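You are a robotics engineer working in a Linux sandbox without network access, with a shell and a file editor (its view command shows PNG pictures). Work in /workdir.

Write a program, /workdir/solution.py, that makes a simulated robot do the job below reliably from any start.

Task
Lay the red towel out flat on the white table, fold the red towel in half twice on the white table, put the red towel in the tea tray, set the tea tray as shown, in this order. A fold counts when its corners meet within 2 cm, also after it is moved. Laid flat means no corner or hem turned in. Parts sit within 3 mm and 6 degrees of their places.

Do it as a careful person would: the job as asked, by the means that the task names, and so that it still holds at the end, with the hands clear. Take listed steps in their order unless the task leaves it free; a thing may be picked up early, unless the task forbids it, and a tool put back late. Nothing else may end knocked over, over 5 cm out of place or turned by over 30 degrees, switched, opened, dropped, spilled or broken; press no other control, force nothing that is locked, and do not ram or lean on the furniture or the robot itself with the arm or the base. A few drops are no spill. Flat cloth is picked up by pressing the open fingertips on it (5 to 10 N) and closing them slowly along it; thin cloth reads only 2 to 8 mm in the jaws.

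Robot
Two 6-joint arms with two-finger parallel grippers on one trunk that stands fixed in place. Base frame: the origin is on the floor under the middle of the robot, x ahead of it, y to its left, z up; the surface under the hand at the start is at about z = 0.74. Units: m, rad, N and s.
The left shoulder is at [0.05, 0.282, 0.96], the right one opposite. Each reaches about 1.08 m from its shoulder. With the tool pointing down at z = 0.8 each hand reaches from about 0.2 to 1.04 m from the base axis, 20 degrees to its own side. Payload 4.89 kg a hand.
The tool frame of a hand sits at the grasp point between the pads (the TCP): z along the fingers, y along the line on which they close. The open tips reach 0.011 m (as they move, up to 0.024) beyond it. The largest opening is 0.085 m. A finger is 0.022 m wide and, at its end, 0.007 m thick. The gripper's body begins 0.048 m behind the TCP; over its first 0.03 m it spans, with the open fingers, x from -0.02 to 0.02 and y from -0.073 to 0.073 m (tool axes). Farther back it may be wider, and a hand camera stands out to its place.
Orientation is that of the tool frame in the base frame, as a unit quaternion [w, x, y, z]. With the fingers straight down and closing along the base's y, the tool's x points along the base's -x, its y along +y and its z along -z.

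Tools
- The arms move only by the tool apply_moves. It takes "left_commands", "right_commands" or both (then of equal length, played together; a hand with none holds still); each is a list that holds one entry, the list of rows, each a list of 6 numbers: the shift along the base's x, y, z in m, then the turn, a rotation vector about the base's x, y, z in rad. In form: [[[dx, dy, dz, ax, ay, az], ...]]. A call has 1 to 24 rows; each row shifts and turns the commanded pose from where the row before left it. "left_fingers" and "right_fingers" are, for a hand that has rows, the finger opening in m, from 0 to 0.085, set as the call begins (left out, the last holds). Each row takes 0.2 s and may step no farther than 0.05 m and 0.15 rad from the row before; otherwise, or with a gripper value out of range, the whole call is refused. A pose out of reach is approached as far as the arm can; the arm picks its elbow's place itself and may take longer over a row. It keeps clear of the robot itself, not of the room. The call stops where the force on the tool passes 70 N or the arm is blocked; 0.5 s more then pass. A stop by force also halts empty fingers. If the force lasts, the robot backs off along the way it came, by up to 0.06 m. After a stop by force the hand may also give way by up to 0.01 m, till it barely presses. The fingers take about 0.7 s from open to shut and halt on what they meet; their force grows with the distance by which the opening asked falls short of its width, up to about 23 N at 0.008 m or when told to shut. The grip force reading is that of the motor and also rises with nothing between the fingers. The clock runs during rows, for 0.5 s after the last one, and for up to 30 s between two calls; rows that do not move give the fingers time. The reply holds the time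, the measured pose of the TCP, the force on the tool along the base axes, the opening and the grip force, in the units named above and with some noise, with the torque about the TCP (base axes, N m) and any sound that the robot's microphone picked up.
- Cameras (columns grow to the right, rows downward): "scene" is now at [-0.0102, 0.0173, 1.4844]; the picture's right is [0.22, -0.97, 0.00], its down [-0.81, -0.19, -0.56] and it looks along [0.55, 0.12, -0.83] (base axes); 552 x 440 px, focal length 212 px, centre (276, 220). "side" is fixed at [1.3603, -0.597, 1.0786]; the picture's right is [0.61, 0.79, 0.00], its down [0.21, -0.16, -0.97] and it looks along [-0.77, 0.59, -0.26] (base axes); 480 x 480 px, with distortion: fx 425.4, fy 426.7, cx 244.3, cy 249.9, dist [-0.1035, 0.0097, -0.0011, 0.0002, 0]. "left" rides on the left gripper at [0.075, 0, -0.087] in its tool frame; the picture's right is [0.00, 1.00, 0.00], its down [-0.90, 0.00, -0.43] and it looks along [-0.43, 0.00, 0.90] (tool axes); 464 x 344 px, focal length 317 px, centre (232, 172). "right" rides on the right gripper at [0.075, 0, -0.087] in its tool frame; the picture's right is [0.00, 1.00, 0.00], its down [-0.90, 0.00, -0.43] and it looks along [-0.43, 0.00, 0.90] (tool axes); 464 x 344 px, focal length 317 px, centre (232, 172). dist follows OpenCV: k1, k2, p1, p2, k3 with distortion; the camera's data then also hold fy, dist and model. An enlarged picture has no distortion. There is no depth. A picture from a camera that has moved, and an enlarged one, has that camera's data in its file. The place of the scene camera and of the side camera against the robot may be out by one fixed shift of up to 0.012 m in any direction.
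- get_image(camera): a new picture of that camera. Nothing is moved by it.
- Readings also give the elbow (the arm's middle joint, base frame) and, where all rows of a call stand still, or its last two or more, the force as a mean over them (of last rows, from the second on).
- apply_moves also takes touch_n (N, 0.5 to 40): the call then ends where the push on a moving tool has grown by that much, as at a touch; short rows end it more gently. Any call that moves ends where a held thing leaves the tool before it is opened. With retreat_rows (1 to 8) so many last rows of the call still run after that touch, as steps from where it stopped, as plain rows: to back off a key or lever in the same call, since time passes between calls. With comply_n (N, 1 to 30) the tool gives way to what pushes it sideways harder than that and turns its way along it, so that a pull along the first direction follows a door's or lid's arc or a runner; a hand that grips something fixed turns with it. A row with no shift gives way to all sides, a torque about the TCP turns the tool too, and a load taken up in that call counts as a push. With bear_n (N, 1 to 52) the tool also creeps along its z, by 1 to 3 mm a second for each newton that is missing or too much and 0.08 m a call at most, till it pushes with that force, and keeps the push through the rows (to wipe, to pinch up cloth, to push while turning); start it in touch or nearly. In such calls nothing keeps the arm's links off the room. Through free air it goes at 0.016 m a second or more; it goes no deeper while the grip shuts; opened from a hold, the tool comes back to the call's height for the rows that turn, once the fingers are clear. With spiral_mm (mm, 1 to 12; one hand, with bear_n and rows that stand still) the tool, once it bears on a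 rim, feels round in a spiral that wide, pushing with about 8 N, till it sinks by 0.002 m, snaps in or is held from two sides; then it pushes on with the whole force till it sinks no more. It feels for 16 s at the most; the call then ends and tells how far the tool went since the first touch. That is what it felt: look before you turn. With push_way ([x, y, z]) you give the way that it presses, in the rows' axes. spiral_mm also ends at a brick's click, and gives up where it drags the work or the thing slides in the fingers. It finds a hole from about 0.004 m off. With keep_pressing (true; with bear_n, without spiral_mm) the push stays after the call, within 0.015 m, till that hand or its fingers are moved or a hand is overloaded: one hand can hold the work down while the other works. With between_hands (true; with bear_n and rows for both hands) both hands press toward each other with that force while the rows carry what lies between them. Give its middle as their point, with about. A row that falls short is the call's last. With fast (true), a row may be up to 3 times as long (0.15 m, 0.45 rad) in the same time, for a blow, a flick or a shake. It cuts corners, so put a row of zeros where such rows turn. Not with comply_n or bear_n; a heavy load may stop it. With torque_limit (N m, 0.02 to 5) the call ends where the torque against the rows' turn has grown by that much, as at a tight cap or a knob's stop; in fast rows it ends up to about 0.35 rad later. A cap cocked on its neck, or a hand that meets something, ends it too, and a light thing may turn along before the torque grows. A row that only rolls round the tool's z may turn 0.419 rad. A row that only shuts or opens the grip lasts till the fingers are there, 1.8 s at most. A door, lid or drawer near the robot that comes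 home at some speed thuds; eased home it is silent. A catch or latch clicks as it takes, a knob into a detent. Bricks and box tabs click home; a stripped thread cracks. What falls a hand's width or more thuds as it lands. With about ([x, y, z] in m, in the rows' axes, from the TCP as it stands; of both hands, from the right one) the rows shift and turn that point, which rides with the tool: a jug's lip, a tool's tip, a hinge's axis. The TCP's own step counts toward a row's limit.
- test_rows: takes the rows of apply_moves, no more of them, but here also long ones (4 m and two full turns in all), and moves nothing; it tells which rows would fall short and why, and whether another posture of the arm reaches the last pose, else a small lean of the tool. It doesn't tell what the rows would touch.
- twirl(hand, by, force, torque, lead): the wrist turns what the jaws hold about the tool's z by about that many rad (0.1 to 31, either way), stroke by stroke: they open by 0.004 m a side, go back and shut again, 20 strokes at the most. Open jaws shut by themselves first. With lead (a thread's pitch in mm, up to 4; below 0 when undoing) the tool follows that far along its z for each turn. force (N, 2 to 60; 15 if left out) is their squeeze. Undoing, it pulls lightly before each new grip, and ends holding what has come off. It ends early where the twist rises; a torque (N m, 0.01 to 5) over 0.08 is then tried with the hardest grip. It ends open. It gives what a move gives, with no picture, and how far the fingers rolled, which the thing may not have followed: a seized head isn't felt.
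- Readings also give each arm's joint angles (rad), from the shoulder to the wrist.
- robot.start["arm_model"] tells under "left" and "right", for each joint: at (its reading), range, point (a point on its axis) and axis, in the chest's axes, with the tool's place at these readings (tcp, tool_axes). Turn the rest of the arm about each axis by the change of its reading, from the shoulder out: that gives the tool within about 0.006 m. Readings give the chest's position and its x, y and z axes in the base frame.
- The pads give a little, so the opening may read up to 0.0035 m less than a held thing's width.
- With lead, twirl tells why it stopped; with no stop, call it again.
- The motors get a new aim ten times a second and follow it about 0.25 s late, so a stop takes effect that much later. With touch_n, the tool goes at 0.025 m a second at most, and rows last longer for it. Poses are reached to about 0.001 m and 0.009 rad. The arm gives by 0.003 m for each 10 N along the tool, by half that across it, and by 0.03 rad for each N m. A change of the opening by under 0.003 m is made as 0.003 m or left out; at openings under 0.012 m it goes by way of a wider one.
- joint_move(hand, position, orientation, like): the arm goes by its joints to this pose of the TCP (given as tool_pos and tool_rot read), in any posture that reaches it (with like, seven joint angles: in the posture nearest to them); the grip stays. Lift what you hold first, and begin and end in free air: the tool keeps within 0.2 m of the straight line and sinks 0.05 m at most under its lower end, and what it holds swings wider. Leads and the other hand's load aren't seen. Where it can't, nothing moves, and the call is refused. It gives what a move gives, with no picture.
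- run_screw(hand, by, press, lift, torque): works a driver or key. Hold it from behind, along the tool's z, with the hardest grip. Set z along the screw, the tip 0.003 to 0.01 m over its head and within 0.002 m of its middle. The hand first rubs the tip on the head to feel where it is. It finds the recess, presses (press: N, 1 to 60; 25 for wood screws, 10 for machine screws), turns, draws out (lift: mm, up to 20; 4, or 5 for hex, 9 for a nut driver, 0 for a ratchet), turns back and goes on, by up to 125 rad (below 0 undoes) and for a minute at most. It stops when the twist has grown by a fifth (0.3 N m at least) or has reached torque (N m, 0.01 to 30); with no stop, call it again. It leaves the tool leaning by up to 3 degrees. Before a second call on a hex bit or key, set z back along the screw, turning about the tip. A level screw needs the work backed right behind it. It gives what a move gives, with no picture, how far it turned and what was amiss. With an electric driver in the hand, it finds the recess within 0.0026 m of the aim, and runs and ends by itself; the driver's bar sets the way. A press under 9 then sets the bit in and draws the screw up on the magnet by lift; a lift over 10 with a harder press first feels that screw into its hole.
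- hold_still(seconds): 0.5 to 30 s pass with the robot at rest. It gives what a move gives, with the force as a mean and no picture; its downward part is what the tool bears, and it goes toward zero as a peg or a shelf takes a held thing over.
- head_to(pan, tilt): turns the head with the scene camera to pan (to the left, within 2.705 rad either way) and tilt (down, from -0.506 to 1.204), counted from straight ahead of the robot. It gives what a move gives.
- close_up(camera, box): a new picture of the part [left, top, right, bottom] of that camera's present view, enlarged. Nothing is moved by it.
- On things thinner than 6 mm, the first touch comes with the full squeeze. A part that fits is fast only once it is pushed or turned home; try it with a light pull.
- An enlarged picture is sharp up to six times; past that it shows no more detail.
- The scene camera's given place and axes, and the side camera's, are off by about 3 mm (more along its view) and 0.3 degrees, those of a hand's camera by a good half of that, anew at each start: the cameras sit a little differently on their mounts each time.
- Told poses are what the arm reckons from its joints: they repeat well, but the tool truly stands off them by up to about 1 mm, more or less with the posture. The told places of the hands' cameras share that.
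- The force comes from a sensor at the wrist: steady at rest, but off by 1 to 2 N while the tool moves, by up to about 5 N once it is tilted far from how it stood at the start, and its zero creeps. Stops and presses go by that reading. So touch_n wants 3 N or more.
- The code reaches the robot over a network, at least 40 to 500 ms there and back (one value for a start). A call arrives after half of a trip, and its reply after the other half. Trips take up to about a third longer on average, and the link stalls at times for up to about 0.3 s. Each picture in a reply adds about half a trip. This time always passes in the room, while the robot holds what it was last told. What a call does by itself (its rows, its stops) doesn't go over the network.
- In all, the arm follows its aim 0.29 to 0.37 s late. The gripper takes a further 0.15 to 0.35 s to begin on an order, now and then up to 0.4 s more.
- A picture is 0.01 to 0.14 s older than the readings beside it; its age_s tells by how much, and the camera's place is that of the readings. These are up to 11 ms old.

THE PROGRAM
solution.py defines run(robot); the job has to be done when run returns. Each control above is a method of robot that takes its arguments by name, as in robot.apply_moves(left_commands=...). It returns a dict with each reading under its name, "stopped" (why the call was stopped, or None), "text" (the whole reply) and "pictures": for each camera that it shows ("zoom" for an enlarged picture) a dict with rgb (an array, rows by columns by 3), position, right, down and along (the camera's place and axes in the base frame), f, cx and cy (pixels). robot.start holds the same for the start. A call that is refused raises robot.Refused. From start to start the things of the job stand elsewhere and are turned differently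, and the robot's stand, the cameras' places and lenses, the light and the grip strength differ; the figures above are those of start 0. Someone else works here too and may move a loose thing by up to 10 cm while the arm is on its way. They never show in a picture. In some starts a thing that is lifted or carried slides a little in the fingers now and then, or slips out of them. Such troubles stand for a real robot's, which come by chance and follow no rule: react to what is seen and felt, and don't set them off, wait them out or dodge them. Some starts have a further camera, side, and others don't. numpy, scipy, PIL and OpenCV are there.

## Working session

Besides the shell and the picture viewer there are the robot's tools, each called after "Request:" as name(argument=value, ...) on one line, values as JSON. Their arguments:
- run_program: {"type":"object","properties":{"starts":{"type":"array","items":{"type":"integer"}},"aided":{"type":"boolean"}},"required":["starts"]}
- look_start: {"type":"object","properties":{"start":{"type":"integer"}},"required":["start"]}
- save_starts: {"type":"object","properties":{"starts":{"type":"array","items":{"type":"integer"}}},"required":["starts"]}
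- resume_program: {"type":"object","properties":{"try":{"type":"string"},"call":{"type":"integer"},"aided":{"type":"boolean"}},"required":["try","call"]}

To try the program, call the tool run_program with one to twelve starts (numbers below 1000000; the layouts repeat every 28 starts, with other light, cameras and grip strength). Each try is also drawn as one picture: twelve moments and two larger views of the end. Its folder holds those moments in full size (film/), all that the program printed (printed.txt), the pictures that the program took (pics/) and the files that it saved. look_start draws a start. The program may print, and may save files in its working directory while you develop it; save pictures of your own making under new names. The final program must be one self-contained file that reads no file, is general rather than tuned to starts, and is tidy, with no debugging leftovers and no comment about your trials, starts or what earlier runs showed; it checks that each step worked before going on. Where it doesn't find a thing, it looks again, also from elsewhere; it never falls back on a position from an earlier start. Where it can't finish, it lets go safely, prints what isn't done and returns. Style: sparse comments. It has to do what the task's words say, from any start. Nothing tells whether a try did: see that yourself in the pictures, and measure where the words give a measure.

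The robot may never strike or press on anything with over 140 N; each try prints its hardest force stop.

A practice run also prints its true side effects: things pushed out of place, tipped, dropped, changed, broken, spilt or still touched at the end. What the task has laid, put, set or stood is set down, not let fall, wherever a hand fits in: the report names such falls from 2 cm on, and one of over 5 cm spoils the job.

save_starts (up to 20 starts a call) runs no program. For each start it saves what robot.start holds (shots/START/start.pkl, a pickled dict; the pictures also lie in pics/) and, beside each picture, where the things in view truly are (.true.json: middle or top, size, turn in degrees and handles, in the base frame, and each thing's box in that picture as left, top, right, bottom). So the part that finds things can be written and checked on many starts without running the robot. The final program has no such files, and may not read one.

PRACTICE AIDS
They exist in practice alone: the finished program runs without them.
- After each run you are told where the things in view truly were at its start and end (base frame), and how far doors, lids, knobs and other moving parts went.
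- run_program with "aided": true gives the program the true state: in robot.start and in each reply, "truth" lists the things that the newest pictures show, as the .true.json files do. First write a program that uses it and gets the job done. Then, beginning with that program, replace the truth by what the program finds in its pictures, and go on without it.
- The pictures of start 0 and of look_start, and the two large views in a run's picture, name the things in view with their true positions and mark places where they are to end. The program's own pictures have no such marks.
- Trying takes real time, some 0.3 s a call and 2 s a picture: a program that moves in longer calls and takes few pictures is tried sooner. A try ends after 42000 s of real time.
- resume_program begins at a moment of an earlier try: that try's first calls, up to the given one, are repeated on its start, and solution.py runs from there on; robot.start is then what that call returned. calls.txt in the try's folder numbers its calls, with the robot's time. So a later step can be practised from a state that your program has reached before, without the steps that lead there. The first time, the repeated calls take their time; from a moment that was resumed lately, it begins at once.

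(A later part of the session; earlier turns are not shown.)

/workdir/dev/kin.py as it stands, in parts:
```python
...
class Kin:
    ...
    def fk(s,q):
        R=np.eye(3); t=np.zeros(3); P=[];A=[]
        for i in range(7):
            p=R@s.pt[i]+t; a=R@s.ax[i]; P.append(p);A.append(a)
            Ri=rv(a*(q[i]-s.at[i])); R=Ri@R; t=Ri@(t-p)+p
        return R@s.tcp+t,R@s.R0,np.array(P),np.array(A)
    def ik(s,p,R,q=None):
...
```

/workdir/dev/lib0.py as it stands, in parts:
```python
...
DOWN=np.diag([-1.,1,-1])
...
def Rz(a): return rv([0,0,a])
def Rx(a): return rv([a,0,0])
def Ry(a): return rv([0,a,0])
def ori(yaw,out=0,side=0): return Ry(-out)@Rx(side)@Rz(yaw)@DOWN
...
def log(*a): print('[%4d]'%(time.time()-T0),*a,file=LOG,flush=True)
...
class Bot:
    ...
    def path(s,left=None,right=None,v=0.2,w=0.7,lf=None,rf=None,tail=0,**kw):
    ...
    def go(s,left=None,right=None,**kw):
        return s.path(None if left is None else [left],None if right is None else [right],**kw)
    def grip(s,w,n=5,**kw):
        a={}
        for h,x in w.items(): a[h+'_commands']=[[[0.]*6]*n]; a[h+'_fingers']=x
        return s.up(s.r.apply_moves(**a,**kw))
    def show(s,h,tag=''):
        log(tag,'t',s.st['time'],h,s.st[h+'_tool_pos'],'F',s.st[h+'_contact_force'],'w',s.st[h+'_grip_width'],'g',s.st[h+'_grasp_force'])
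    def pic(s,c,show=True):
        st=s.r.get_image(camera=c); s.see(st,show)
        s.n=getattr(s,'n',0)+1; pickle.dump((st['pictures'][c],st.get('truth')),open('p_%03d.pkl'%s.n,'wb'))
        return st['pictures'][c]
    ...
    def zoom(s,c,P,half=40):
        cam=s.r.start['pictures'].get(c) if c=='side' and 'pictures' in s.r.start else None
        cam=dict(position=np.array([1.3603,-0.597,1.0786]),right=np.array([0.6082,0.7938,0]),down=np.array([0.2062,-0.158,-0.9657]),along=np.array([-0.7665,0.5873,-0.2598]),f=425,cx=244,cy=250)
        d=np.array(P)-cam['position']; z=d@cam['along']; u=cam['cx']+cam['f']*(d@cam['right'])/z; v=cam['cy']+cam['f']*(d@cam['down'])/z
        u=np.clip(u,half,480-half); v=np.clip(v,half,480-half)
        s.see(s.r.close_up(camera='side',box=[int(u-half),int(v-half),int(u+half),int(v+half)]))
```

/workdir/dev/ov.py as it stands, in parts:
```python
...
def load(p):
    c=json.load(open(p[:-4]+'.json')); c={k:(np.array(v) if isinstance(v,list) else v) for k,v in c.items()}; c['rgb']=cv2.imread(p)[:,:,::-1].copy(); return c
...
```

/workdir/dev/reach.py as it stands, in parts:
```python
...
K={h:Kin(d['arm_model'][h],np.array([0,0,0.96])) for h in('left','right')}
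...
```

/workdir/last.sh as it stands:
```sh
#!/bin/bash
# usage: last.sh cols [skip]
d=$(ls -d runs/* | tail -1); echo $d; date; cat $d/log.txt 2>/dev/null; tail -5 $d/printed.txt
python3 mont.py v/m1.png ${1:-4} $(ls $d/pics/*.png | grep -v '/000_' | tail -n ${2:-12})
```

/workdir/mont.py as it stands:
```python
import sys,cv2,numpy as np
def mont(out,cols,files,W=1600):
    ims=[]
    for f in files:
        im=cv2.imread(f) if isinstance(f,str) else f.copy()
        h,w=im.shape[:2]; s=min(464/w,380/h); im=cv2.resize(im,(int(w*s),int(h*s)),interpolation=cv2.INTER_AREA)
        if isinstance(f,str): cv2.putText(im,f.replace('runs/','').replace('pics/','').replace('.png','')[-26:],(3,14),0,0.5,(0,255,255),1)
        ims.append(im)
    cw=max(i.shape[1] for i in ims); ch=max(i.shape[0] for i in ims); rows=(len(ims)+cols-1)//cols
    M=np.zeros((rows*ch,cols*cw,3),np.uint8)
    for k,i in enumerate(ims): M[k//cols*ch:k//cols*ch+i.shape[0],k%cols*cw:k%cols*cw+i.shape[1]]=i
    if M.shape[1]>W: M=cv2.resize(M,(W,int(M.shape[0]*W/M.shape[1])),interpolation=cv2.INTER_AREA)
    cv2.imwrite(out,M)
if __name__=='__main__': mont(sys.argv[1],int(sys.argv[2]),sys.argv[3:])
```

View /workdir/v/m1.png

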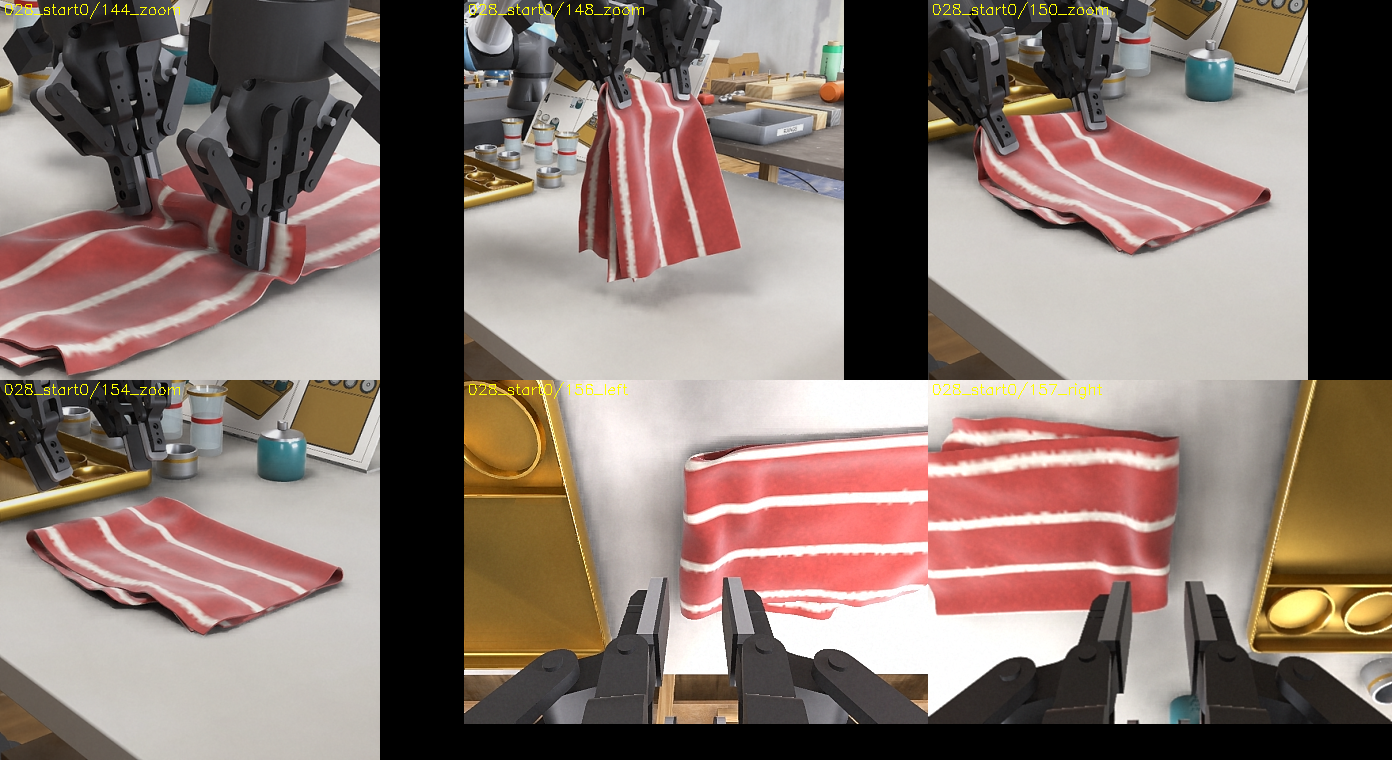

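```bash
cd /workdir && cat > dev/e13.py <<'E'
def pair(c,z,ang,t,ll=.14,lr=.14,half=.052):
    Q=Rz(ang-np.pi/2)@Ry(-t); u=Q@[0,1,0]; c=np.array([*c,z])
    return {'left':(c+half*u,Q@Rx(-ll)@Rz(-np.pi/2)@DOWN),'right':(c-half*u,Q@Rx(lr)@Rz(np.pi/2)@DOWN)}
def run(robot):
    b=Bot(robot); H=('left','right'); A=np.pi/2
    w=0.06; N=5
    def P(L,**kw): 
        L=[pair(*a) for a in L]; return b.path(**{h:[a[h] for a in L] for h in H},**kw)
    c=[0.644,-0.081]
    P([(c,0.83,A,0.04),(c,0.77,A,0.04)],lf=w,rf=w)
    b.grip({h:w for h in H},5,bear_n=N); b.zoom('side',[0.66,-0.1,0.77],45)
    b.grip({h:0.0 for h in H},4,bear_n=N); b.show('left'); b.show('right'); b.zoom('side',[0.66,-0.1,0.77],45)
    P([([0.68,-0.081],0.88,A,0.1),([0.70,-0.10],1.02,A,0.2),([0.60,-0.138],1.02,A,0.2)],v=0.12,tail=3)
    b.show('left');b.show('right');b.zoom('side',[0.6,-0.138,0.88],90)
    P([([x,-0.138],z,A,t) for x,z,t in [(0.58,0.975,0.2),(0.50,0.94,0.2),(0.36,0.82,0.25),(0.295,0.786,0.3)]],v=0.12)
    b.show('left');b.show('right');b.zoom('side',[0.4,-0.138,0.76],60)
    b.grip({h:0.025 for h in H},3)
    P([([0.275,-0.138],0.83,A,0.3)],v=0.1)
    b.zoom('side',[0.4,-0.138,0.76],60)
    P([([0.39,-0.138],0.95,A,0.0)],v=0.2); b.pic('left'); b.pic('right')
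E
cat dev/lib0.py dev/e13.py > solution.py
python3 - <<'E'
import sys; sys.path.insert(0,'dev')
from reach import *
exec(open('dev/e13.py').read())
for t in (0,0.15,0.3,0.45):
  for h,(p,R) in pair([0.295,-0.138],0.786,np.pi/2,t).items():
    q=K[h].at
    for s in np.linspace(0.1,1,10):
        p0,R0=pair([0.6+(0.295-0.6)*s,-0.138],1.0+(0.786-1)*s,np.pi/2,t)[h]; q,ok=K[h].ik(p0,R0,q)
    print(t,h,ok,q.round(2),K[h].fk(q)[2][[3,4,5,6]].round(2).tolist())
E
```

```text
0 left True [ 0.85  0.47  0.    2.08  2.65  1.48 -0.71] [[0.18, 0.27, 1.34], [0.33, 0.11, 1.02], [0.23, 0.02, 1.02], [0.3, -0.07, 0.93]]
0 right True [ 0.24  0.06  0.    2.69  2.78  1.43 -1.33] [[0.08, -0.41, 1.38], [0.23, -0.37, 1.02], [0.2, -0.25, 1.02], [0.3, -0.21, 0.93]]
0.15 left True [ 0.91  0.47  0.    2.12  2.8   1.6  -0.68] [[0.17, 0.26, 1.34], [0.3, 0.1, 1.0], [0.2, 0.02, 1.0], [0.27, -0.07, 0.93]]
0.15 right True [ 0.28  0.1   0.    2.77  3.06  1.48 -1.29] [[0.1, -0.4, 1.38], [0.2, -0.37, 1.0], [0.16, -0.25, 1.0], [0.27, -0.21, 0.93]]
0.3 left True [ 0.96  0.5   0.    2.16  2.95  1.73 -0.65] [[0.17, 0.25, 1.33], [0.27, 0.1, 0.99], [0.17, 0.03, 0.99], [0.25, -0.07, 0.92]]
0.3 right True [ 0.32  0.23  0.    2.84  3.4   1.53 -1.26] [[0.15, -0.38, 1.37], [0.17, -0.37, 0.98], [0.13, -0.25, 0.98], [0.25, -0.21, 0.92]]
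0.45 left True [ 1.02  0.54  0.    2.18  3.09  1.87 -0.64] [[0.17, 0.23, 1.32], [0.25, 0.09, 0.97], [0.14, 0.03, 0.97], [0.23, -0.07, 0.91]]
0.45 right False [ 0.38  0.47  0.    2.86  3.83  1.6  -1.23] [[0.24, -0.34, 1.34], [0.17, -0.37, 0.95], [0.12, -0.25, 0.95], [0.25, -0.2, 0.91]]
```

```bash
cd /workdir && sed -i 's/(0.36,0.82,0.25),(0.295,0.786,0.3)/(0.36,0.82,0.15),(0.30,0.782,0.12)/; s/P(\[(\[0.275,-0.138\],0.83,A,0.3)\],v=0.1)/P([([0.285,-0.138],0.80,A,0.1),([0.27,-0.138],0.84,A,0.05)],v=0.08)/' dev/e13.py && cat dev/lib0.py dev/e13.py > solution.py
```

```text
(no output)
```

Request:
resume_program(try="028_start0", call=119, aided=true)

```text
start 0: the program ran to its end; ended at 227 s after 15 calls; force stops 0; side effects: none; picture: runs/029_start0/film.png
truly, at the start (base frame, m): red towel middle [0.93, -0.049, 0.768], its own corners [[0.955, -0.044, 0.741], [1.036, -0.049, 0.741], [0.87, -0.022, 0.755], [0.772, -0.105, 0.743]], 17% lying open; white table top [0.87, 0.085, 0.74], turned 0.0 degrees; tea tray top [0.395, -0.138, 0.744], turned 0.0 degrees; glass holder middle [0.287, 0.107, 0.755], turned 26.0 degrees; gold-rimmed tea glass middle [0.281, 0.184, 0.78], turned -85.0 degrees; glass holder middle [0.367, 0.111, 0.755], turned -7.0 degrees; gold-rimmed tea glass middle [0.378, 0.196, 0.78], turned -30.0 degrees; glass holder middle [0.515, 0.098, 0.755], turned 3.0 degrees; gold-rimmed tea glass middle [0.469, 0.184, 0.78], turned 67.0 degrees; sugar shaker middle [0.591, 0.19, 0.772], turned -4.0 degrees; tea tray leaflet middle [0.44, 0.344, 0.873], turned 0.0 degrees; tea tray middle [0.395, -0.095, 0.752], turned 0.0 degrees; upholstery button middle [0.52, 0.5, 0.806], turned 90.0 degrees; button press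 lever middle [0.375, 0.582, 1.125], turned to -0.0 degrees (shut 0.0, open 80.0); upholstery button middle [0.52, 0.545, 0.806], turned 90.0 degrees; button press ram middle [0.36, 0.55, 0.896], slid to 0.0 (shut 0.0, open 0.042)
truly, at the end (base frame, m): red towel middle [0.367, -0.134, 0.749], its own corners [[0.479, -0.197, 0.746], [0.482, -0.18, 0.751], [0.477, -0.21, 0.745], [0.414, -0.186, 0.745]], 27% lying open; white table top [0.87, 0.085, 0.74], turned 0.0 degrees; tea tray top [0.395, -0.138, 0.744], turned 0.0 degrees; glass holder middle [0.287, 0.107, 0.755], turned 26.0 degrees; gold-rimmed tea glass middle [0.281, 0.184, 0.78], turned -85.0 degrees; glass holder middle [0.367, 0.111, 0.755], turned -7.0 degrees; gold-rimmed tea glass middle [0.378, 0.196, 0.78], turned -30.0 degrees; glass holder middle [0.515, 0.098, 0.755], turned 3.0 degrees; gold-rimmed tea glass middle [0.469, 0.184, 0.78], turned 67.0 degrees; sugar shaker middle [0.591, 0.19, 0.772], turned -4.0 degrees; tea tray middle [0.395, -0.095, 0.752], turned 0.0 degrees
truly, parts that move: button press lever turns from 0 (shut) to 80 (open) degrees: -0 at the start, -0 to -0 on the way, -0 at the end; button press ram slides from 0 (shut) to 42 (open) mm: 0 at the start, 0 to 0 on the way, 0 at the end
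```

```bash
cd /workdir && ./last.sh 4 7 | cut -c1-130 | uniq -f2; tail -1 $(ls -d runs/* | tail -1)/calls.txt
```

```text
runs/029_start0
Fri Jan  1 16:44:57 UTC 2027
[ 172]    towel [[0.846, -0.149, 0.741], [0.85, -0.133, 0.744], [0.836, -0.153, 0.741], [0.759, -0.131, 0.741]] 0.764 0.27 {}
[ 217]  t 210.9 left [0.6444, -0.0302, 0.7696] F [0.0, -1.1, 5.0] w 0.0104 g 19.4
[ 217]  t 210.9 right [0.6443, -0.1323, 0.7684] F [-1.6, 0.1, 5.1] w 0.006 g 11.8
[ 219]    towel [[0.818, -0.146, 0.741], [0.826, -0.132, 0.747], [0.815, -0.151, 0.741], [0.739, -0.134, 0.741]] 0.778 0.23 {}
[ 252]  t 215.7 left [0.599, -0.086, 1.0172] F [-0.2, -1.5, 0.3] w 0.0048 g 5.9
[ 252]  t 215.7 right [0.5994, -0.19, 1.0165] F [0.3, 0.6, -0.1] w 0.0056 g 23.0
[ 254]    towel [[0.623, -0.188, 0.821], [0.635, -0.177, 0.817], [0.62, -0.209, 0.813], [0.582, -0.222, 0.84]] 1.027 0.07 {}
[ 283]  t 220.2 left [0.3004, -0.0858, 0.7823] F [0.5, -1.5, 1.7] w 0.0048 g 6.9
[ 283]  t 220.2 right [0.2998, -0.1903, 0.7825] F [-0.3, 1.8, 0.1] w 0.0052 g 22.8
[ 285]    towel [[0.479, -0.196, 0.746], [0.482, -0.18, 0.751], [0.477, -0.21, 0.745], [0.415, -0.186, 0.745]] 0.792 0.23 {}
[ 304]    towel [[0.479, -0.197, 0.746], [0.482, -0.18, 0.751], [0.477, -0.21, 0.745], [0.414, -0.186, 0.745]] 0.775 0.27 {}
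134 226.8 s get_image
```

View /workdir/v/m1.png

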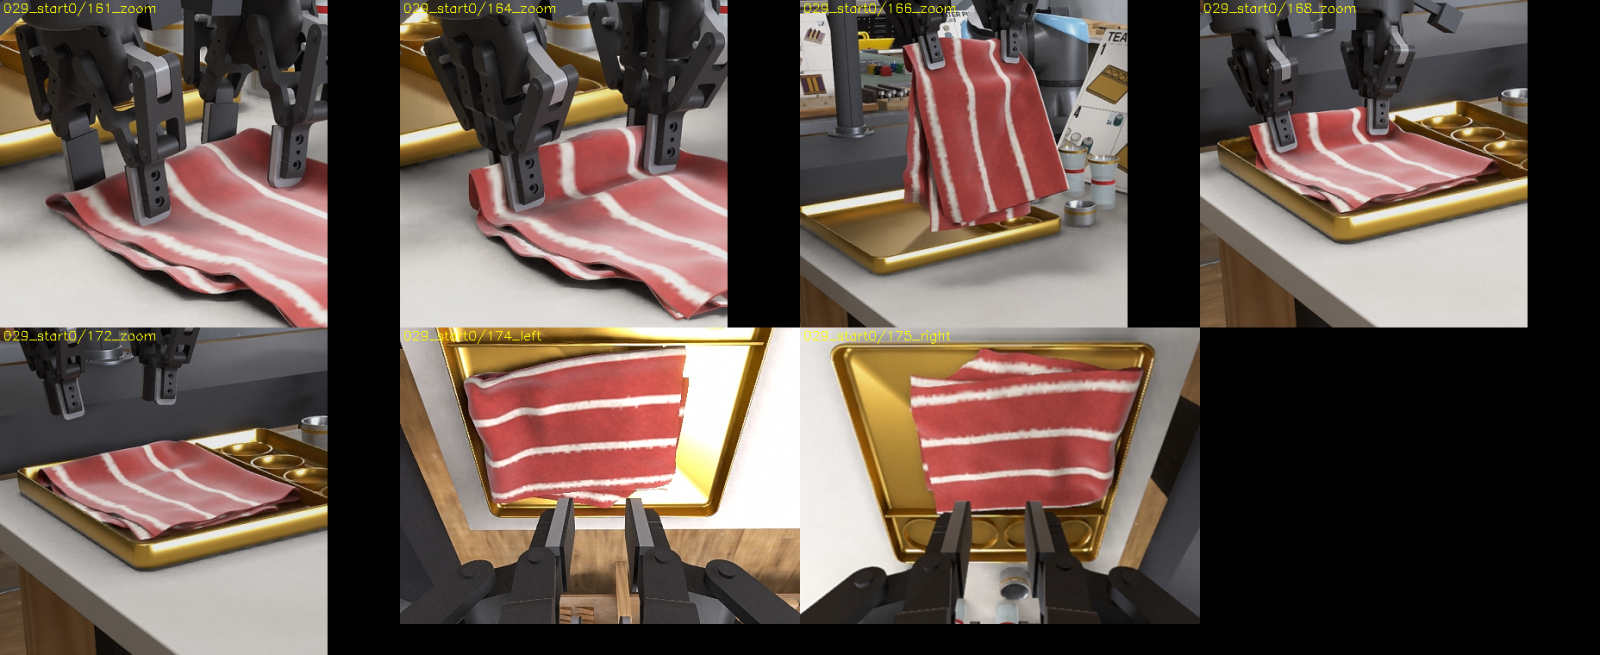

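```bash
cd /workdir && cat > dev/e14.py <<'E'
def run(robot):
    b=Bot(robot)
    b.go(left=([0.6,0.25,1.12],ori(0)),right=([0.72,-0.08,1.12],ori(0)),v=0.25)
    b.pic('right')
    b.go(left=([0.85,0.25,1.1],ori(0,0.3)),right=([0.45,-0.1,1.03],ori(0.8)),v=0.25)
    b.go(right=([0.43,0.05,1.03],ori(1.57)),v=0.25,tail=1); b.pic('right')
    b.go(right=([0.39,0.02,0.92],ori(1.57)),v=0.25,tail=1); b.pic('right')
    b.path(right=[([0.39,-0.03,0.92],ori(0)),([0.39,-0.01,0.92],ori(-1.57))],v=0.25,tail=1); b.pic('right')
    b.go(right=([0.43,0.16,1.03],ori(-1.57)),v=0.25,tail=1); b.pic('right')
    T=pickle.load(open('p_%03d.pkl'%b.n,'rb'))[1]
    for n in ('holder','tea glass','shaker'):
        t=[t for t in T if n in t['name']]
        if t:
            c=t[0]['centre']; b.go(right=([c[0],min(c[1],0.17),0.90],ori(-1.57)),v=0.25,tail=1); b.pic('right')
    log('done',b.st['time'])
E
cat dev/lib0.py dev/e14.py > solution.py
```

```text
(no output)
```

Request:
run_program(starts=[0,2,3,5,14,19], aided=true)

```text
start 0: the program ran to its end; ended at 24 s after 18 calls; force stops 0; side effects: none; picture: runs/030_start0/film.png
truly, at the start (base frame, m): red towel middle [0.93, -0.049, 0.768], its own corners [[0.955, -0.044, 0.741], [1.036, -0.049, 0.741], [0.87, -0.022, 0.755], [0.772, -0.105, 0.743]], 17% lying open; white table top [0.87, 0.085, 0.74], turned 0.0 degrees; tea tray top [0.395, -0.138, 0.744], turned 0.0 degrees; glass holder middle [0.287, 0.107, 0.755], turned 26.0 degrees; gold-rimmed tea glass middle [0.281, 0.184, 0.78], turned -85.0 degrees; glass holder middle [0.367, 0.111, 0.755], turned -7.0 degrees; gold-rimmed tea glass middle [0.378, 0.196, 0.78], turned -30.0 degrees; glass holder middle [0.515, 0.098, 0.755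], turned 3.0 degrees; gold-rimmed tea glass middle [0.469, 0.184, 0.78], turned 67.0 degrees; sugar shaker middle [0.591, 0.19, 0.772], turned -4.0 degrees; tea tray leaflet middle [0.44, 0.344, 0.873], turned 0.0 degrees; tea tray middle [0.395, -0.095, 0.752], turned 0.0 degrees; upholstery button middle [0.52, 0.5, 0.806], turned 90.0 degrees; button press lever middle [0.375, 0.582, 1.125], turned to -0.0 degrees (shut 0.0, open 80.0); upholstery button middle [0.52, 0.545, 0.806], turned 90.0 degrees; button press ram middle [0.36, 0.55, 0.896], slid to 0.0 (shut 0.0, open 0.042)
truly, at the end (base frame, m): red towel middle [0.93, -0.049, 0.768], its own corners [[0.955, -0.044, 0.741], [1.036, -0.049, 0.741], [0.87, -0.022, 0.755], [0.772, -0.105, 0.743]], 17% lying open; white table top [0.87, 0.085, 0.74], turned 0.0 degrees; tea tray top [0.395, -0.138, 0.744], turned 0.0 degrees; glass holder middle [0.287, 0.107, 0.755], turned 26.0 degrees; gold-rimmed tea glass middle [0.281, 0.184, 0.78], turned -85.0 degrees; glass holder middle [0.367, 0.111, 0.755], turned -7.0 degrees; gold-rimmed tea glass middle [0.378, 0.196, 0.78], turned -30.0 degrees; glass holder middle [0.515, 0.098, 0.755], turned 3.0 degrees; gold-rimmed tea glass middle [0.469, 0.184, 0.78], turned 67.0 degrees; sugar shaker middle [0.591, 0.19, 0.772], turned -4.0 degrees; tea tray leaflet middle [0.44, 0.344, 0.873], turned 0.0 degrees; upholstery button middle [0.52, 0.5, 0.806], turned 90.0 degrees; tea tray middle [0.395, -0.095, 0.752], turned 0.0 degrees; upholstery button middle [0.52, 0.545, 0.806], turned 90.0 degrees; fixings tray middle [0.66, 0.57, 0.82], turned 90.0 degrees
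truly, parts that move: button press lever turns from 0 (shut) to 80 (open) degrees: -0 at the start, -0 to -0 on the way, -0 at the end; button press ram slides from 0 (shut) to 42 (open) mm: 0 at the start, 0 to 0 on the way, 0 at the end

start 2: the program ran to its end; ended at 29 s after 18 calls; force stops 0; side effects: none; picture: runs/030_start2/film.png
truly, at the start (base frame, m): red towel middle [0.93, -0.099, 0.768], its own corners [[0.955, -0.094, 0.741], [1.036, -0.099, 0.741], [0.87, -0.072, 0.755], [0.772, -0.155, 0.743]], 17% lying open; white table top [0.87, 0.035, 0.74], turned 0.0 degrees; tea tray top [0.395, -0.188, 0.744], turned 0.0 degrees; glass holder middle [0.251, 0.057, 0.755], turned -169.0 degrees; gold-rimmed tea glass middle [0.256, 0.137, 0.78], turned 135.0 degrees; glass holder middle [0.344, 0.059, 0.755], turned -13.0 degrees; gold-rimmed tea glass middle [0.34, 0.137, 0.78], turned -141.0 degrees; glass holder middle [0.415, 0.14, 0.755], turned -179.0 degrees; gold-rimmed tea glass middle [0.523, 0.148, 0.78], turned -92.0 degrees; sugar shaker middle [0.516, 0.071, 0.772], turned 171.0 degrees; hex nut middle [0.686, 0.458, 0.809], turned 93.0 degrees; hex nut middle [0.642, 0.46, 0.809], turned 89.0 degrees; hex nut middle [0.686, 0.495, 0.809], turned 92.0 degrees; hex nut middle [0.64, 0.493, 0.809], turned 90.0 degrees; fixings tray middle [0.66, 0.52, 0.82], turned 90.0 degrees; hex nut middle [0.685, 0.53, 0.809], turned 92.0 degrees
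truly, at the end (base frame, m): red towel middle [0.93, -0.099, 0.768], its own corners [[0.955, -0.094, 0.741], [1.036, -0.099, 0.741], [0.87, -0.072, 0.755], [0.772, -0.155, 0.743]], 17% lying open; white table top [0.87, 0.035, 0.74], turned 0.0 degrees; tea tray top [0.395, -0.188, 0.744], turned 0.0 degrees; glass holder middle [0.251, 0.057, 0.755], turned -169.0 degrees; gold-rimmed tea glass middle [0.256, 0.137, 0.78], turned 135.0 degrees; glass holder middle [0.344, 0.059, 0.755], turned -13.0 degrees; gold-rimmed tea glass middle [0.34, 0.137, 0.78], turned -141.0 degrees; glass holder middle [0.415, 0.14, 0.755], turned -179.0 degrees; gold-rimmed tea glass middle [0.523, 0.148, 0.78], turned -92.0 degrees; sugar shaker middle [0.516, 0.071, 0.772], turned 171.0 degrees; tea tray leaflet middle [0.44, 0.298, 0.873], turned -1.0 degrees; tea tray middle [0.395, -0.145, 0.752], turned 0.0 degrees; upholstery button middle [0.52, 0.45, 0.806], turned 90.0 degrees; hex nut middle [0.686, 0.458, 0.809], turned 93.0 degrees; hex nut middle [0.686, 0.495, 0.809], turned 92.0 degrees; hex nut middle [0.642, 0.46, 0.809], turned 89.0 degrees
truly, parts that move: button press lever turns from 0 (shut) to 80 (open) degrees: -0 at the start, -0 to -0 on the way, -0 at the end

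start 3: the program ran to its end; ended at 24 s after 18 calls; force stops 0; side effects: none; picture: runs/030_start3/film.png
truly, at the start (base frame, m): red towel middle [0.93, -0.049, 0.768], its own corners [[0.955, -0.044, 0.741], [1.036, -0.049, 0.741], [0.87, -0.022, 0.755], [0.772, -0.105, 0.743]], 17% lying open; white table top [0.87, 0.085, 0.74], turned 0.0 degrees; tea tray top [0.395, -0.138, 0.744], turned 0.0 degrees; glass holder middle [0.258, 0.108, 0.755], turned 6.0 degrees; gold-rimmed tea glass middle [0.267, 0.186, 0.78], turned 19.0 degrees; glass holder middle [0.345, 0.126, 0.755], turned -89.0 degrees; gold-rimmed tea glass middle [0.366, 0.192, 0.78], turned 1.0 degrees; glass holder middle [0.462, 0.113, 0.755], turned -5.0 degrees; gold-rimmed tea glass middle [0.496, 0.181, 0.78], turned -5.0 degrees; sugar shaker middle [0.633, 0.188, 0.772], turned 1.0 degrees; hex nut middle [0.686, 0.508, 0.809], turned 93.0 degrees; hex nut middle [0.642, 0.51, 0.809], turned 89.0 degrees; tea tray leaflet middle [0.435, 0.338, 0.873], turned -1.0 degrees; hex nut middle [0.64, 0.543, 0.809], turned 90.0 degrees; hex nut middle [0.686, 0.545, 0.809], turned 92.0 degrees; upholstery button middle [0.52, 0.5, 0.806], turned 90.0 degrees
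truly, at the end (base frame, m): red towel middle [0.93, -0.049, 0.768], its own corners [[0.955, -0.044, 0.741], [1.036, -0.049, 0.741], [0.87, -0.022, 0.755], [0.772, -0.105, 0.743]], 17% lying open; white table top [0.87, 0.085, 0.74], turned 0.0 degrees; tea tray top [0.395, -0.138, 0.744], turned 0.0 degrees; glass holder middle [0.258, 0.108, 0.755], turned 6.0 degrees; gold-rimmed tea glass middle [0.267, 0.186, 0.78], turned 19.0 degrees; glass holder middle [0.345, 0.126, 0.755], turned -89.0 degrees; gold-rimmed tea glass middle [0.366, 0.192, 0.78], turned 1.0 degrees; glass holder middle [0.462, 0.113, 0.755], turned -5.0 degrees; gold-rimmed tea glass middle [0.496, 0.181, 0.78], turned -5.0 degrees; sugar shaker middle [0.633, 0.188, 0.772], turned 1.0 degrees; tea tray leaflet middle [0.435, 0.338, 0.873], turned -1.0 degrees; hex nut middle [0.642, 0.51, 0.809], turned 89.0 degrees; hex nut middle [0.686, 0.508, 0.809], turned 93.0 degrees; upholstery button middle [0.52, 0.5, 0.806], turned 90.0 degrees; hex nut middle [0.64, 0.543, 0.809], turned 90.0 degrees; tea tray middle [0.395, -0.095, 0.752], turned 0.0 degrees
truly, parts that move: button press lever turns from 0 (shut) to 80 (open) degrees: -0 at the start, -0 to -0 on the way, -0 at the end

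start 5: the program ran to its end; ended at 22 s after 18 calls; force stops 0; side effects: none; picture: runs/030_start5/film.png
truly, at the start (base frame, m): red towel middle [0.93, -0.049, 0.768], its own corners [[0.955, -0.044, 0.741], [1.036, -0.049, 0.741], [0.87, -0.022, 0.755], [0.772, -0.105, 0.743]], 17% lying open; white table top [0.87, 0.085, 0.74], turned 0.0 degrees; tea tray top [0.395, -0.138, 0.744], turned 0.0 degrees; glass holder middle [0.27, 0.093, 0.755], turned 5.0 degrees; gold-rimmed tea glass middle [0.27, 0.175, 0.78], turned 3.0 degrees; glass holder middle [0.34, 0.094, 0.755], turned -6.0 degrees; gold-rimmed tea glass middle [0.337, 0.177, 0.78], turned 0.0 degrees; glass holder middle [0.439, 0.102, 0.755], turned 10.0 degrees; gold-rimmed tea glass middle [0.432, 0.18, 0.78], turned -2.0 degrees; sugar shaker middle [0.519, 0.156, 0.772], turned -8.0 degrees; tea tray leaflet middle [0.432, 0.341, 0.873], turned -1.0 degrees; upholstery button middle [0.52, 0.5, 0.806], turned 90.0 degrees; upholstery button middle [0.52, 0.545, 0.806], turned 90.0 degrees; button press ram middle [0.36, 0.55, 0.896], slid to 0.0 (shut 0.0, open 0.042); fixings tray middle [0.66, 0.57, 0.82], turned 90.0 degrees; upholstery button middle [0.52, 0.59, 0.806], turned 90.0 degrees
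truly, at the end (base frame, m): red towel middle [0.93, -0.049, 0.768], its own corners [[0.955, -0.044, 0.741], [1.036, -0.049, 0.741], [0.87, -0.022, 0.755], [0.772, -0.105, 0.743]], 17% lying open; white table top [0.87, 0.085, 0.74], turned 0.0 degrees; tea tray top [0.395, -0.138, 0.744], turned 0.0 degrees; glass holder middle [0.27, 0.093, 0.755], turned 5.0 degrees; gold-rimmed tea glass middle [0.27, 0.175, 0.78], turned 3.0 degrees; glass holder middle [0.34, 0.094, 0.755], turned -6.0 degrees; gold-rimmed tea glass middle [0.337, 0.177, 0.78], turned 0.0 degrees; glass holder middle [0.439, 0.102, 0.755], turned 10.0 degrees; gold-rimmed tea glass middle [0.432, 0.18, 0.78], turned -2.0 degrees; sugar shaker middle [0.519, 0.156, 0.772], turned -8.0 degrees; tea tray leaflet middle [0.432, 0.341, 0.873], turned -1.0 degrees; tea tray middle [0.395, -0.095, 0.752], turned 0.0 degrees; upholstery button middle [0.52, 0.5, 0.806], turned 90.0 degrees; upholstery button middle [0.52, 0.545, 0.806], turned 90.0 degrees; fixings tray middle [0.66, 0.57, 0.82], turned 90.0 degrees
truly, parts that move: button press ram slides from 0 (shut) to 42 (open) mm: 0 at the start, 0 to 0 on the way, 0 at the end; button press lever turns from 0 (shut) to 80 (open) degrees: -0 at the start, -0 to -0 on the way, -0 at the end

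start 14: the program ran to its end; ended at 26 s after 18 calls; force stops 0; side effects: none; picture: runs/030_start14/film.png
truly, at the start (base frame, m): red towel middle [0.93, -0.049, 0.768], its own corners [[0.955, -0.044, 0.741], [1.036, -0.049, 0.741], [0.87, -0.022, 0.755], [0.772, -0.105, 0.743]], 17% lying open; white table top [0.87, 0.085, 0.74], turned 0.0 degrees; tea tray top [0.395, -0.138, 0.744], turned 0.0 degrees; glass holder middle [0.264, 0.096, 0.755], turned 17.0 degrees; gold-rimmed tea glass middle [0.468, 0.099, 0.78], turned 77.0 degrees; glass holder middle [0.34, 0.101, 0.755], turned -13.0 degrees; gold-rimmed tea glass middle [0.351, 0.189, 0.78], turned 18.0 degrees; glass holder middle [0.538, 0.182, 0.755], turned -140.0 degrees; gold-rimmed tea glass middle [0.44, 0.192, 0.78], turned 0.0 degrees; sugar shaker middle [0.272, 0.189, 0.772], turned 78.0 degrees; tea tray leaflet middle [0.44, 0.344, 0.873], turned 0.0 degrees; upholstery button middle [0.52, 0.5, 0.806], turned 90.0 degrees; upholstery button middle [0.52, 0.545, 0.806], turned 90.0 degrees; tea tray middle [0.395, -0.095, 0.752], turned 0.0 degrees; fixings tray middle [0.66, 0.57, 0.82], turned 90.0 degrees; hex nut middle [0.641, 0.582, 0.809], turned 91.0 degrees
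truly, at the end (base frame, m): red towel middle [0.93, -0.049, 0.768], its own corners [[0.955, -0.044, 0.741], [1.036, -0.049, 0.741], [0.87, -0.022, 0.755], [0.772, -0.105, 0.743]], 17% lying open; white table top [0.87, 0.085, 0.74], turned 0.0 degrees; tea tray top [0.395, -0.138, 0.744], turned 0.0 degrees; glass holder middle [0.264, 0.096, 0.755], turned 17.0 degrees; gold-rimmed tea glass middle [0.468, 0.099, 0.78], turned 77.0 degrees; glass holder middle [0.34, 0.101, 0.755], turned -13.0 degrees; gold-rimmed tea glass middle [0.351, 0.189, 0.78], turned 18.0 degrees; glass holder middle [0.538, 0.182, 0.755], turned -140.0 degrees; gold-rimmed tea glass middle [0.44, 0.192, 0.78], turned 0.0 degrees; sugar shaker middle [0.272, 0.189, 0.772], turned 78.0 degrees; tea tray leaflet middle [0.44, 0.344, 0.873], turned 0.0 degrees; tea tray middle [0.395, -0.095, 0.752], turned 0.0 degrees; upholstery button middle [0.52, 0.5, 0.806], turned 90.0 degrees
truly, parts that move: button press lever turns from 0 (shut) to 80 (open) degrees: -0 at the start, -0 to -0 on the way, -0 at the end; button press ram slides from 0 (shut) to 42 (open) mm: 0 at the start, 0 to 0 on the way, 0 at the end

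start 19: the program ran to its end; ended at 24 s after 18 calls; force stops 0; side effects: none; picture: runs/030_start19/film.png
truly, at the start (base frame, m): red towel middle [0.93, -0.049, 0.768], its own corners [[0.955, -0.044, 0.741], [1.036, -0.049, 0.741], [0.87, -0.022, 0.755], [0.772, -0.105, 0.743]], 17% lying open; white table top [0.87, 0.085, 0.74], turned 0.0 degrees; tea tray top [0.395, -0.138, 0.744], turned 0.0 degrees; glass holder middle [0.247, 0.101, 0.755], turned 1.0 degrees; gold-rimmed tea glass middle [0.284, 0.184, 0.78], turned -70.0 degrees; glass holder middle [0.314, 0.096, 0.755], turned -7.0 degrees; gold-rimmed tea glass middle [0.433, 0.187, 0.78], turned -9.0 degrees; glass holder middle [0.462, 0.102, 0.755], turned -99.0 degrees; gold-rimmed tea glass middle [0.53, 0.188, 0.78], turned -102.0 degrees; sugar shaker middle [0.55, 0.112, 0.772], turned -7.0 degrees; tea tray leaflet middle [0.445, 0.334, 0.873], turned 1.0 degrees; hex nut middle [0.642, 0.51, 0.809], turned 89.0 degrees; hex nut middle [0.686, 0.508, 0.809], turned 93.0 degrees; upholstery button middle [0.52, 0.5, 0.806], turned 90.0 degrees; hex nut middle [0.64, 0.543, 0.809], turned 90.0 degrees; hex nut middle [0.686, 0.545, 0.809], turned 92.0 degrees
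truly, at the end (base frame, m): red towel middle [0.93, -0.049, 0.768], its own corners [[0.955, -0.044, 0.741], [1.036, -0.049, 0.741], [0.87, -0.022, 0.755], [0.772, -0.105, 0.743]], 17% lying open; white table top [0.87, 0.085, 0.74], turned 0.0 degrees; tea tray top [0.395, -0.138, 0.744], turned 0.0 degrees; glass holder middle [0.247, 0.101, 0.755], turned 1.0 degrees; gold-rimmed tea glass middle [0.284, 0.184, 0.78], turned -70.0 degrees; glass holder middle [0.314, 0.096, 0.755], turned -7.0 degrees; gold-rimmed tea glass middle [0.433, 0.187, 0.78], turned -9.0 degrees; glass holder middle [0.462, 0.102, 0.755], turned -99.0 degrees; gold-rimmed tea glass middle [0.53, 0.188, 0.78], turned -102.0 degrees; sugar shaker middle [0.55, 0.112, 0.772], turned -7.0 degrees; tea tray leaflet middle [0.445, 0.334, 0.873], turned 1.0 degrees; tea tray middle [0.395, -0.095, 0.752], turned 0.0 degrees; upholstery button middle [0.52, 0.5, 0.806], turned 90.0 degrees; hex nut middle [0.642, 0.51, 0.809], turned 89.0 degrees; hex nut middle [0.686, 0.508, 0.809], turned 93.0 degrees; upholstery button middle [0.52, 0.545, 0.806], turned 90.0 degrees
truly, parts that move: button press lever turns from 0 (shut) to 80 (open) degrees: -0 at the start, -0 to -0 on the way, -0 at the end; button press ram slides from 0 (shut) to 42 (open) mm: 0 at the start, 0 to 0 on the way, 0 at the end
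```

```bash
cd /workdir; for d in $(ls -d runs/* | tail -6); do echo $d $(stat -c '%y' $d/p_001.pkl | cut -c12-19) $(stat -c '%y' $d/log.txt | cut -c12-19) $(tail -1 $d/log.txt); done; python3 mont.py v/m1.png 4 $(ls $(ls -d runs/* | tail -6 | head -1)/pics/*.png | grep -v /000_)
```

```text
runs/030_start0 16:52:29 16:52:49 [ 22] done 24.0
runs/030_start14 16:52:29 16:52:51 [ 24] done 26.0
runs/030_start19 16:52:28 16:52:48 [ 22] done 23.8
runs/030_start2 16:52:29 16:52:52 [ 25] done 28.5
runs/030_start3 16:52:29 16:52:49 [ 22] done 23.7
runs/030_start5 16:52:29 16:52:48 [ 20] done 22.4
```

View /workdir/v/m1.png

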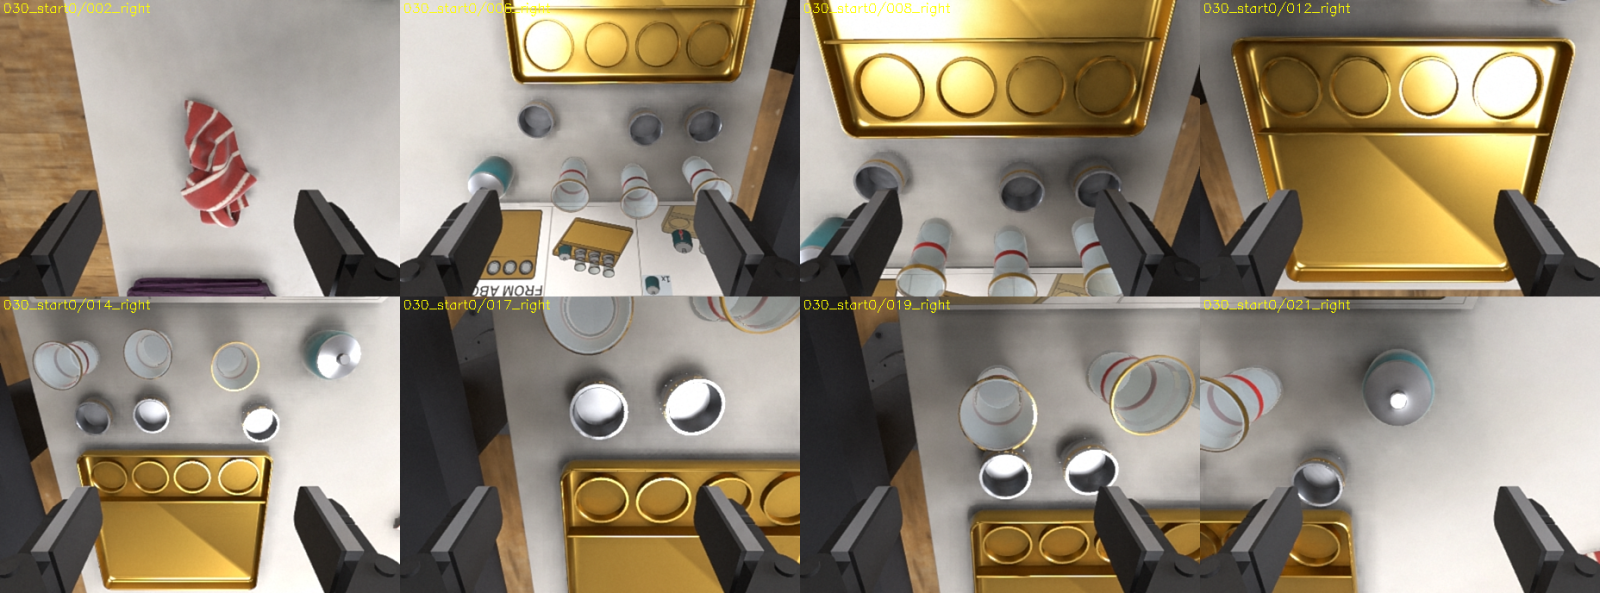

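```bash
cd /workdir && mkdir -p src && cat > src/a_base.py <<'E'
"""Lay the red towel flat, fold it twice, put it in the tea tray and set the tray."""
import cv2
import numpy as np
from scipy import ndimage, optimize
from scipy.spatial.transform import Rotation

HANDS = ("left", "right")
TABLE_Z = 0.74
CLOTH_Z = TABLE_Z + 0.002
TIP = 0.024  # shut fingertips beyond the TCP
DOWN = np.diag([-1.0, 1.0, -1.0])


class Trouble(Exception):
    """A step did not work."""


def turn(x=0.0, y=0.0, z=0.0):
    return Rotation.from_rotvec([x, y, z]).as_matrix()


def facing(yaw, out=0.0, side=0.0):
    """Fingers down; the camera looks along yaw. out leans the tips ahead, side to the left."""
    return turn(y=-out) @ turn(x=side) @ turn(z=yaw) @ DOWN


def unit(v):
    return np.asarray(v, float) / np.linalg.norm(v)


def heading(angle):
    return np.array([np.cos(angle), np.sin(angle)])


def bearing(v):
    return float(np.arctan2(v[1], v[0]))


def wrap(angle):
    return (angle + np.pi) % (2 * np.pi) - np.pi


def dist(a, b):
    return float(np.linalg.norm(np.subtract(a, b)))


class View:
    """A hand-camera picture with its geometry."""

    def __init__(self, picture):
        self.rgb = np.asarray(picture["rgb"], np.float32)
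        self.origin = np.asarray(picture["position"], float)
        self.axes = np.array([picture["right"], picture["down"], picture["along"]], float)
        self.f = picture["f"]
        self.centre = np.array([picture["cx"], picture["cy"]]) - 0.5

    def project(self, points):
        d = (np.asarray(points, float) - self.origin) @ self.axes.T
        return self.centre + self.f * d[..., :2] / np.maximum(d[..., 2:], 1e-3)

    def sample(self, image, points, outside=0.0):
        uv = self.project(points).astype(np.float32)
        flat = uv.reshape(-1, uv.shape[-2], 2)
        got = cv2.remap(image, flat[..., 0], flat[..., 1], cv2.INTER_LINEAR,
                        borderMode=cv2.BORDER_CONSTANT, borderValue=(outside,) * 3)
        return got.reshape(uv.shape[:-1] + image.shape[2:])

    def balanced(self):
        """The picture with the colour cast of the table taken out."""
        px = self.rgb.reshape(-1, 3)
        top, low = px.max(1), px.min(1)
        grey = px[(top - low < 0.22 * top) & (top > 90) & (top < 250)]
        if len(grey) < 500:
            return self.rgb
        cast = np.median(grey / grey.mean(1, keepdims=True), axis=0)
        clipped = np.clip((self.rgb.min(2, keepdims=True) - 235) / 20, 0, 1)
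        return (self.rgb / (cast + (1 - cast) * clipped)).astype(np.float32)


class Grid:
    """Square cells on a level plane; rows run along x and columns along y."""

    def __init__(self, low, high, step):
        self.low, self.step = np.asarray(low, float), step
        self.x = np.arange(low[0], high[0], step)
        self.y = np.arange(low[1], high[1], step)

    def points(self, z):
        x, y = np.meshgrid(self.x, self.y, indexing="ij")
        return np.stack([x, y, np.full_like(x, z)], -1)

    def place(self, cells):
        return self.low + self.step * np.asarray(cells, float)

    def cell(self, xy):
        return np.round((np.asarray(xy) - self.low) / self.step).astype(int)
E
cat > dev/ld.py <<'E'
import json,glob,cv2,numpy as np,sys
sys.path.insert(0,'/workdir')
from mont import mont
def pic(f):
    j=json.load(open(f[:-4]+'.json')); j['rgb']=cv2.imread(f)[...,::-1]; return j
def src(*names):
    g={}
    for f in sorted(glob.glob('/workdir/src/*.py')):
        if not names or any(n in f for n in names): exec(compile(open(f).read(),f,'exec'),g)
    return g
def truth(n):
    T={}
    for f in glob.glob('/workdir/shots/%d/pics/*.true.json'%(n%28)):
        j=json.load(open(f)); j=j['things'] if isinstance(j,dict) else j
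        for t in j: T[t['name']+str(t.get('centre'))]=t
    return list(T.values())
E
cat runs/030_start0/pics/002_right.json; python3 - <<'E'
import sys; sys.path.insert(0,'dev')
from ld import *
globals().update(src())
fs=sorted(glob.glob('runs/030_*/pics/002_right.png'))+['runs/010_start0/pics/054_left.png','runs/015_start0/pics/109_right.png','runs/015_start0/pics/105_left.png','runs/029_start0/pics/174_left.png']
o=[]
for f in fs:
    v=View(pic(f)); im=v.balanced(); r,g,b=im.transpose(2,0,1)
    red=(r-g-1.5*np.abs(g-b))/(r+25)
    o+=[f,cv2.applyColorMap(np.clip(red*400,0,255).astype(np.uint8),cv2.COLORMAP_TURBO)]
mont('v/m1.png',6,o,1800)
E
```

```text
{"position": [0.6445, -0.08, 1.206], "right": [-0.0006, 1.0, 0.001], "down": [0.9021, 0.0001, 0.4314], "along": [0.4314, 0.0011, -0.9021], "f": 317.3, "cx": 232.0, "cy": 172.0, "age_s": 0.027}
```

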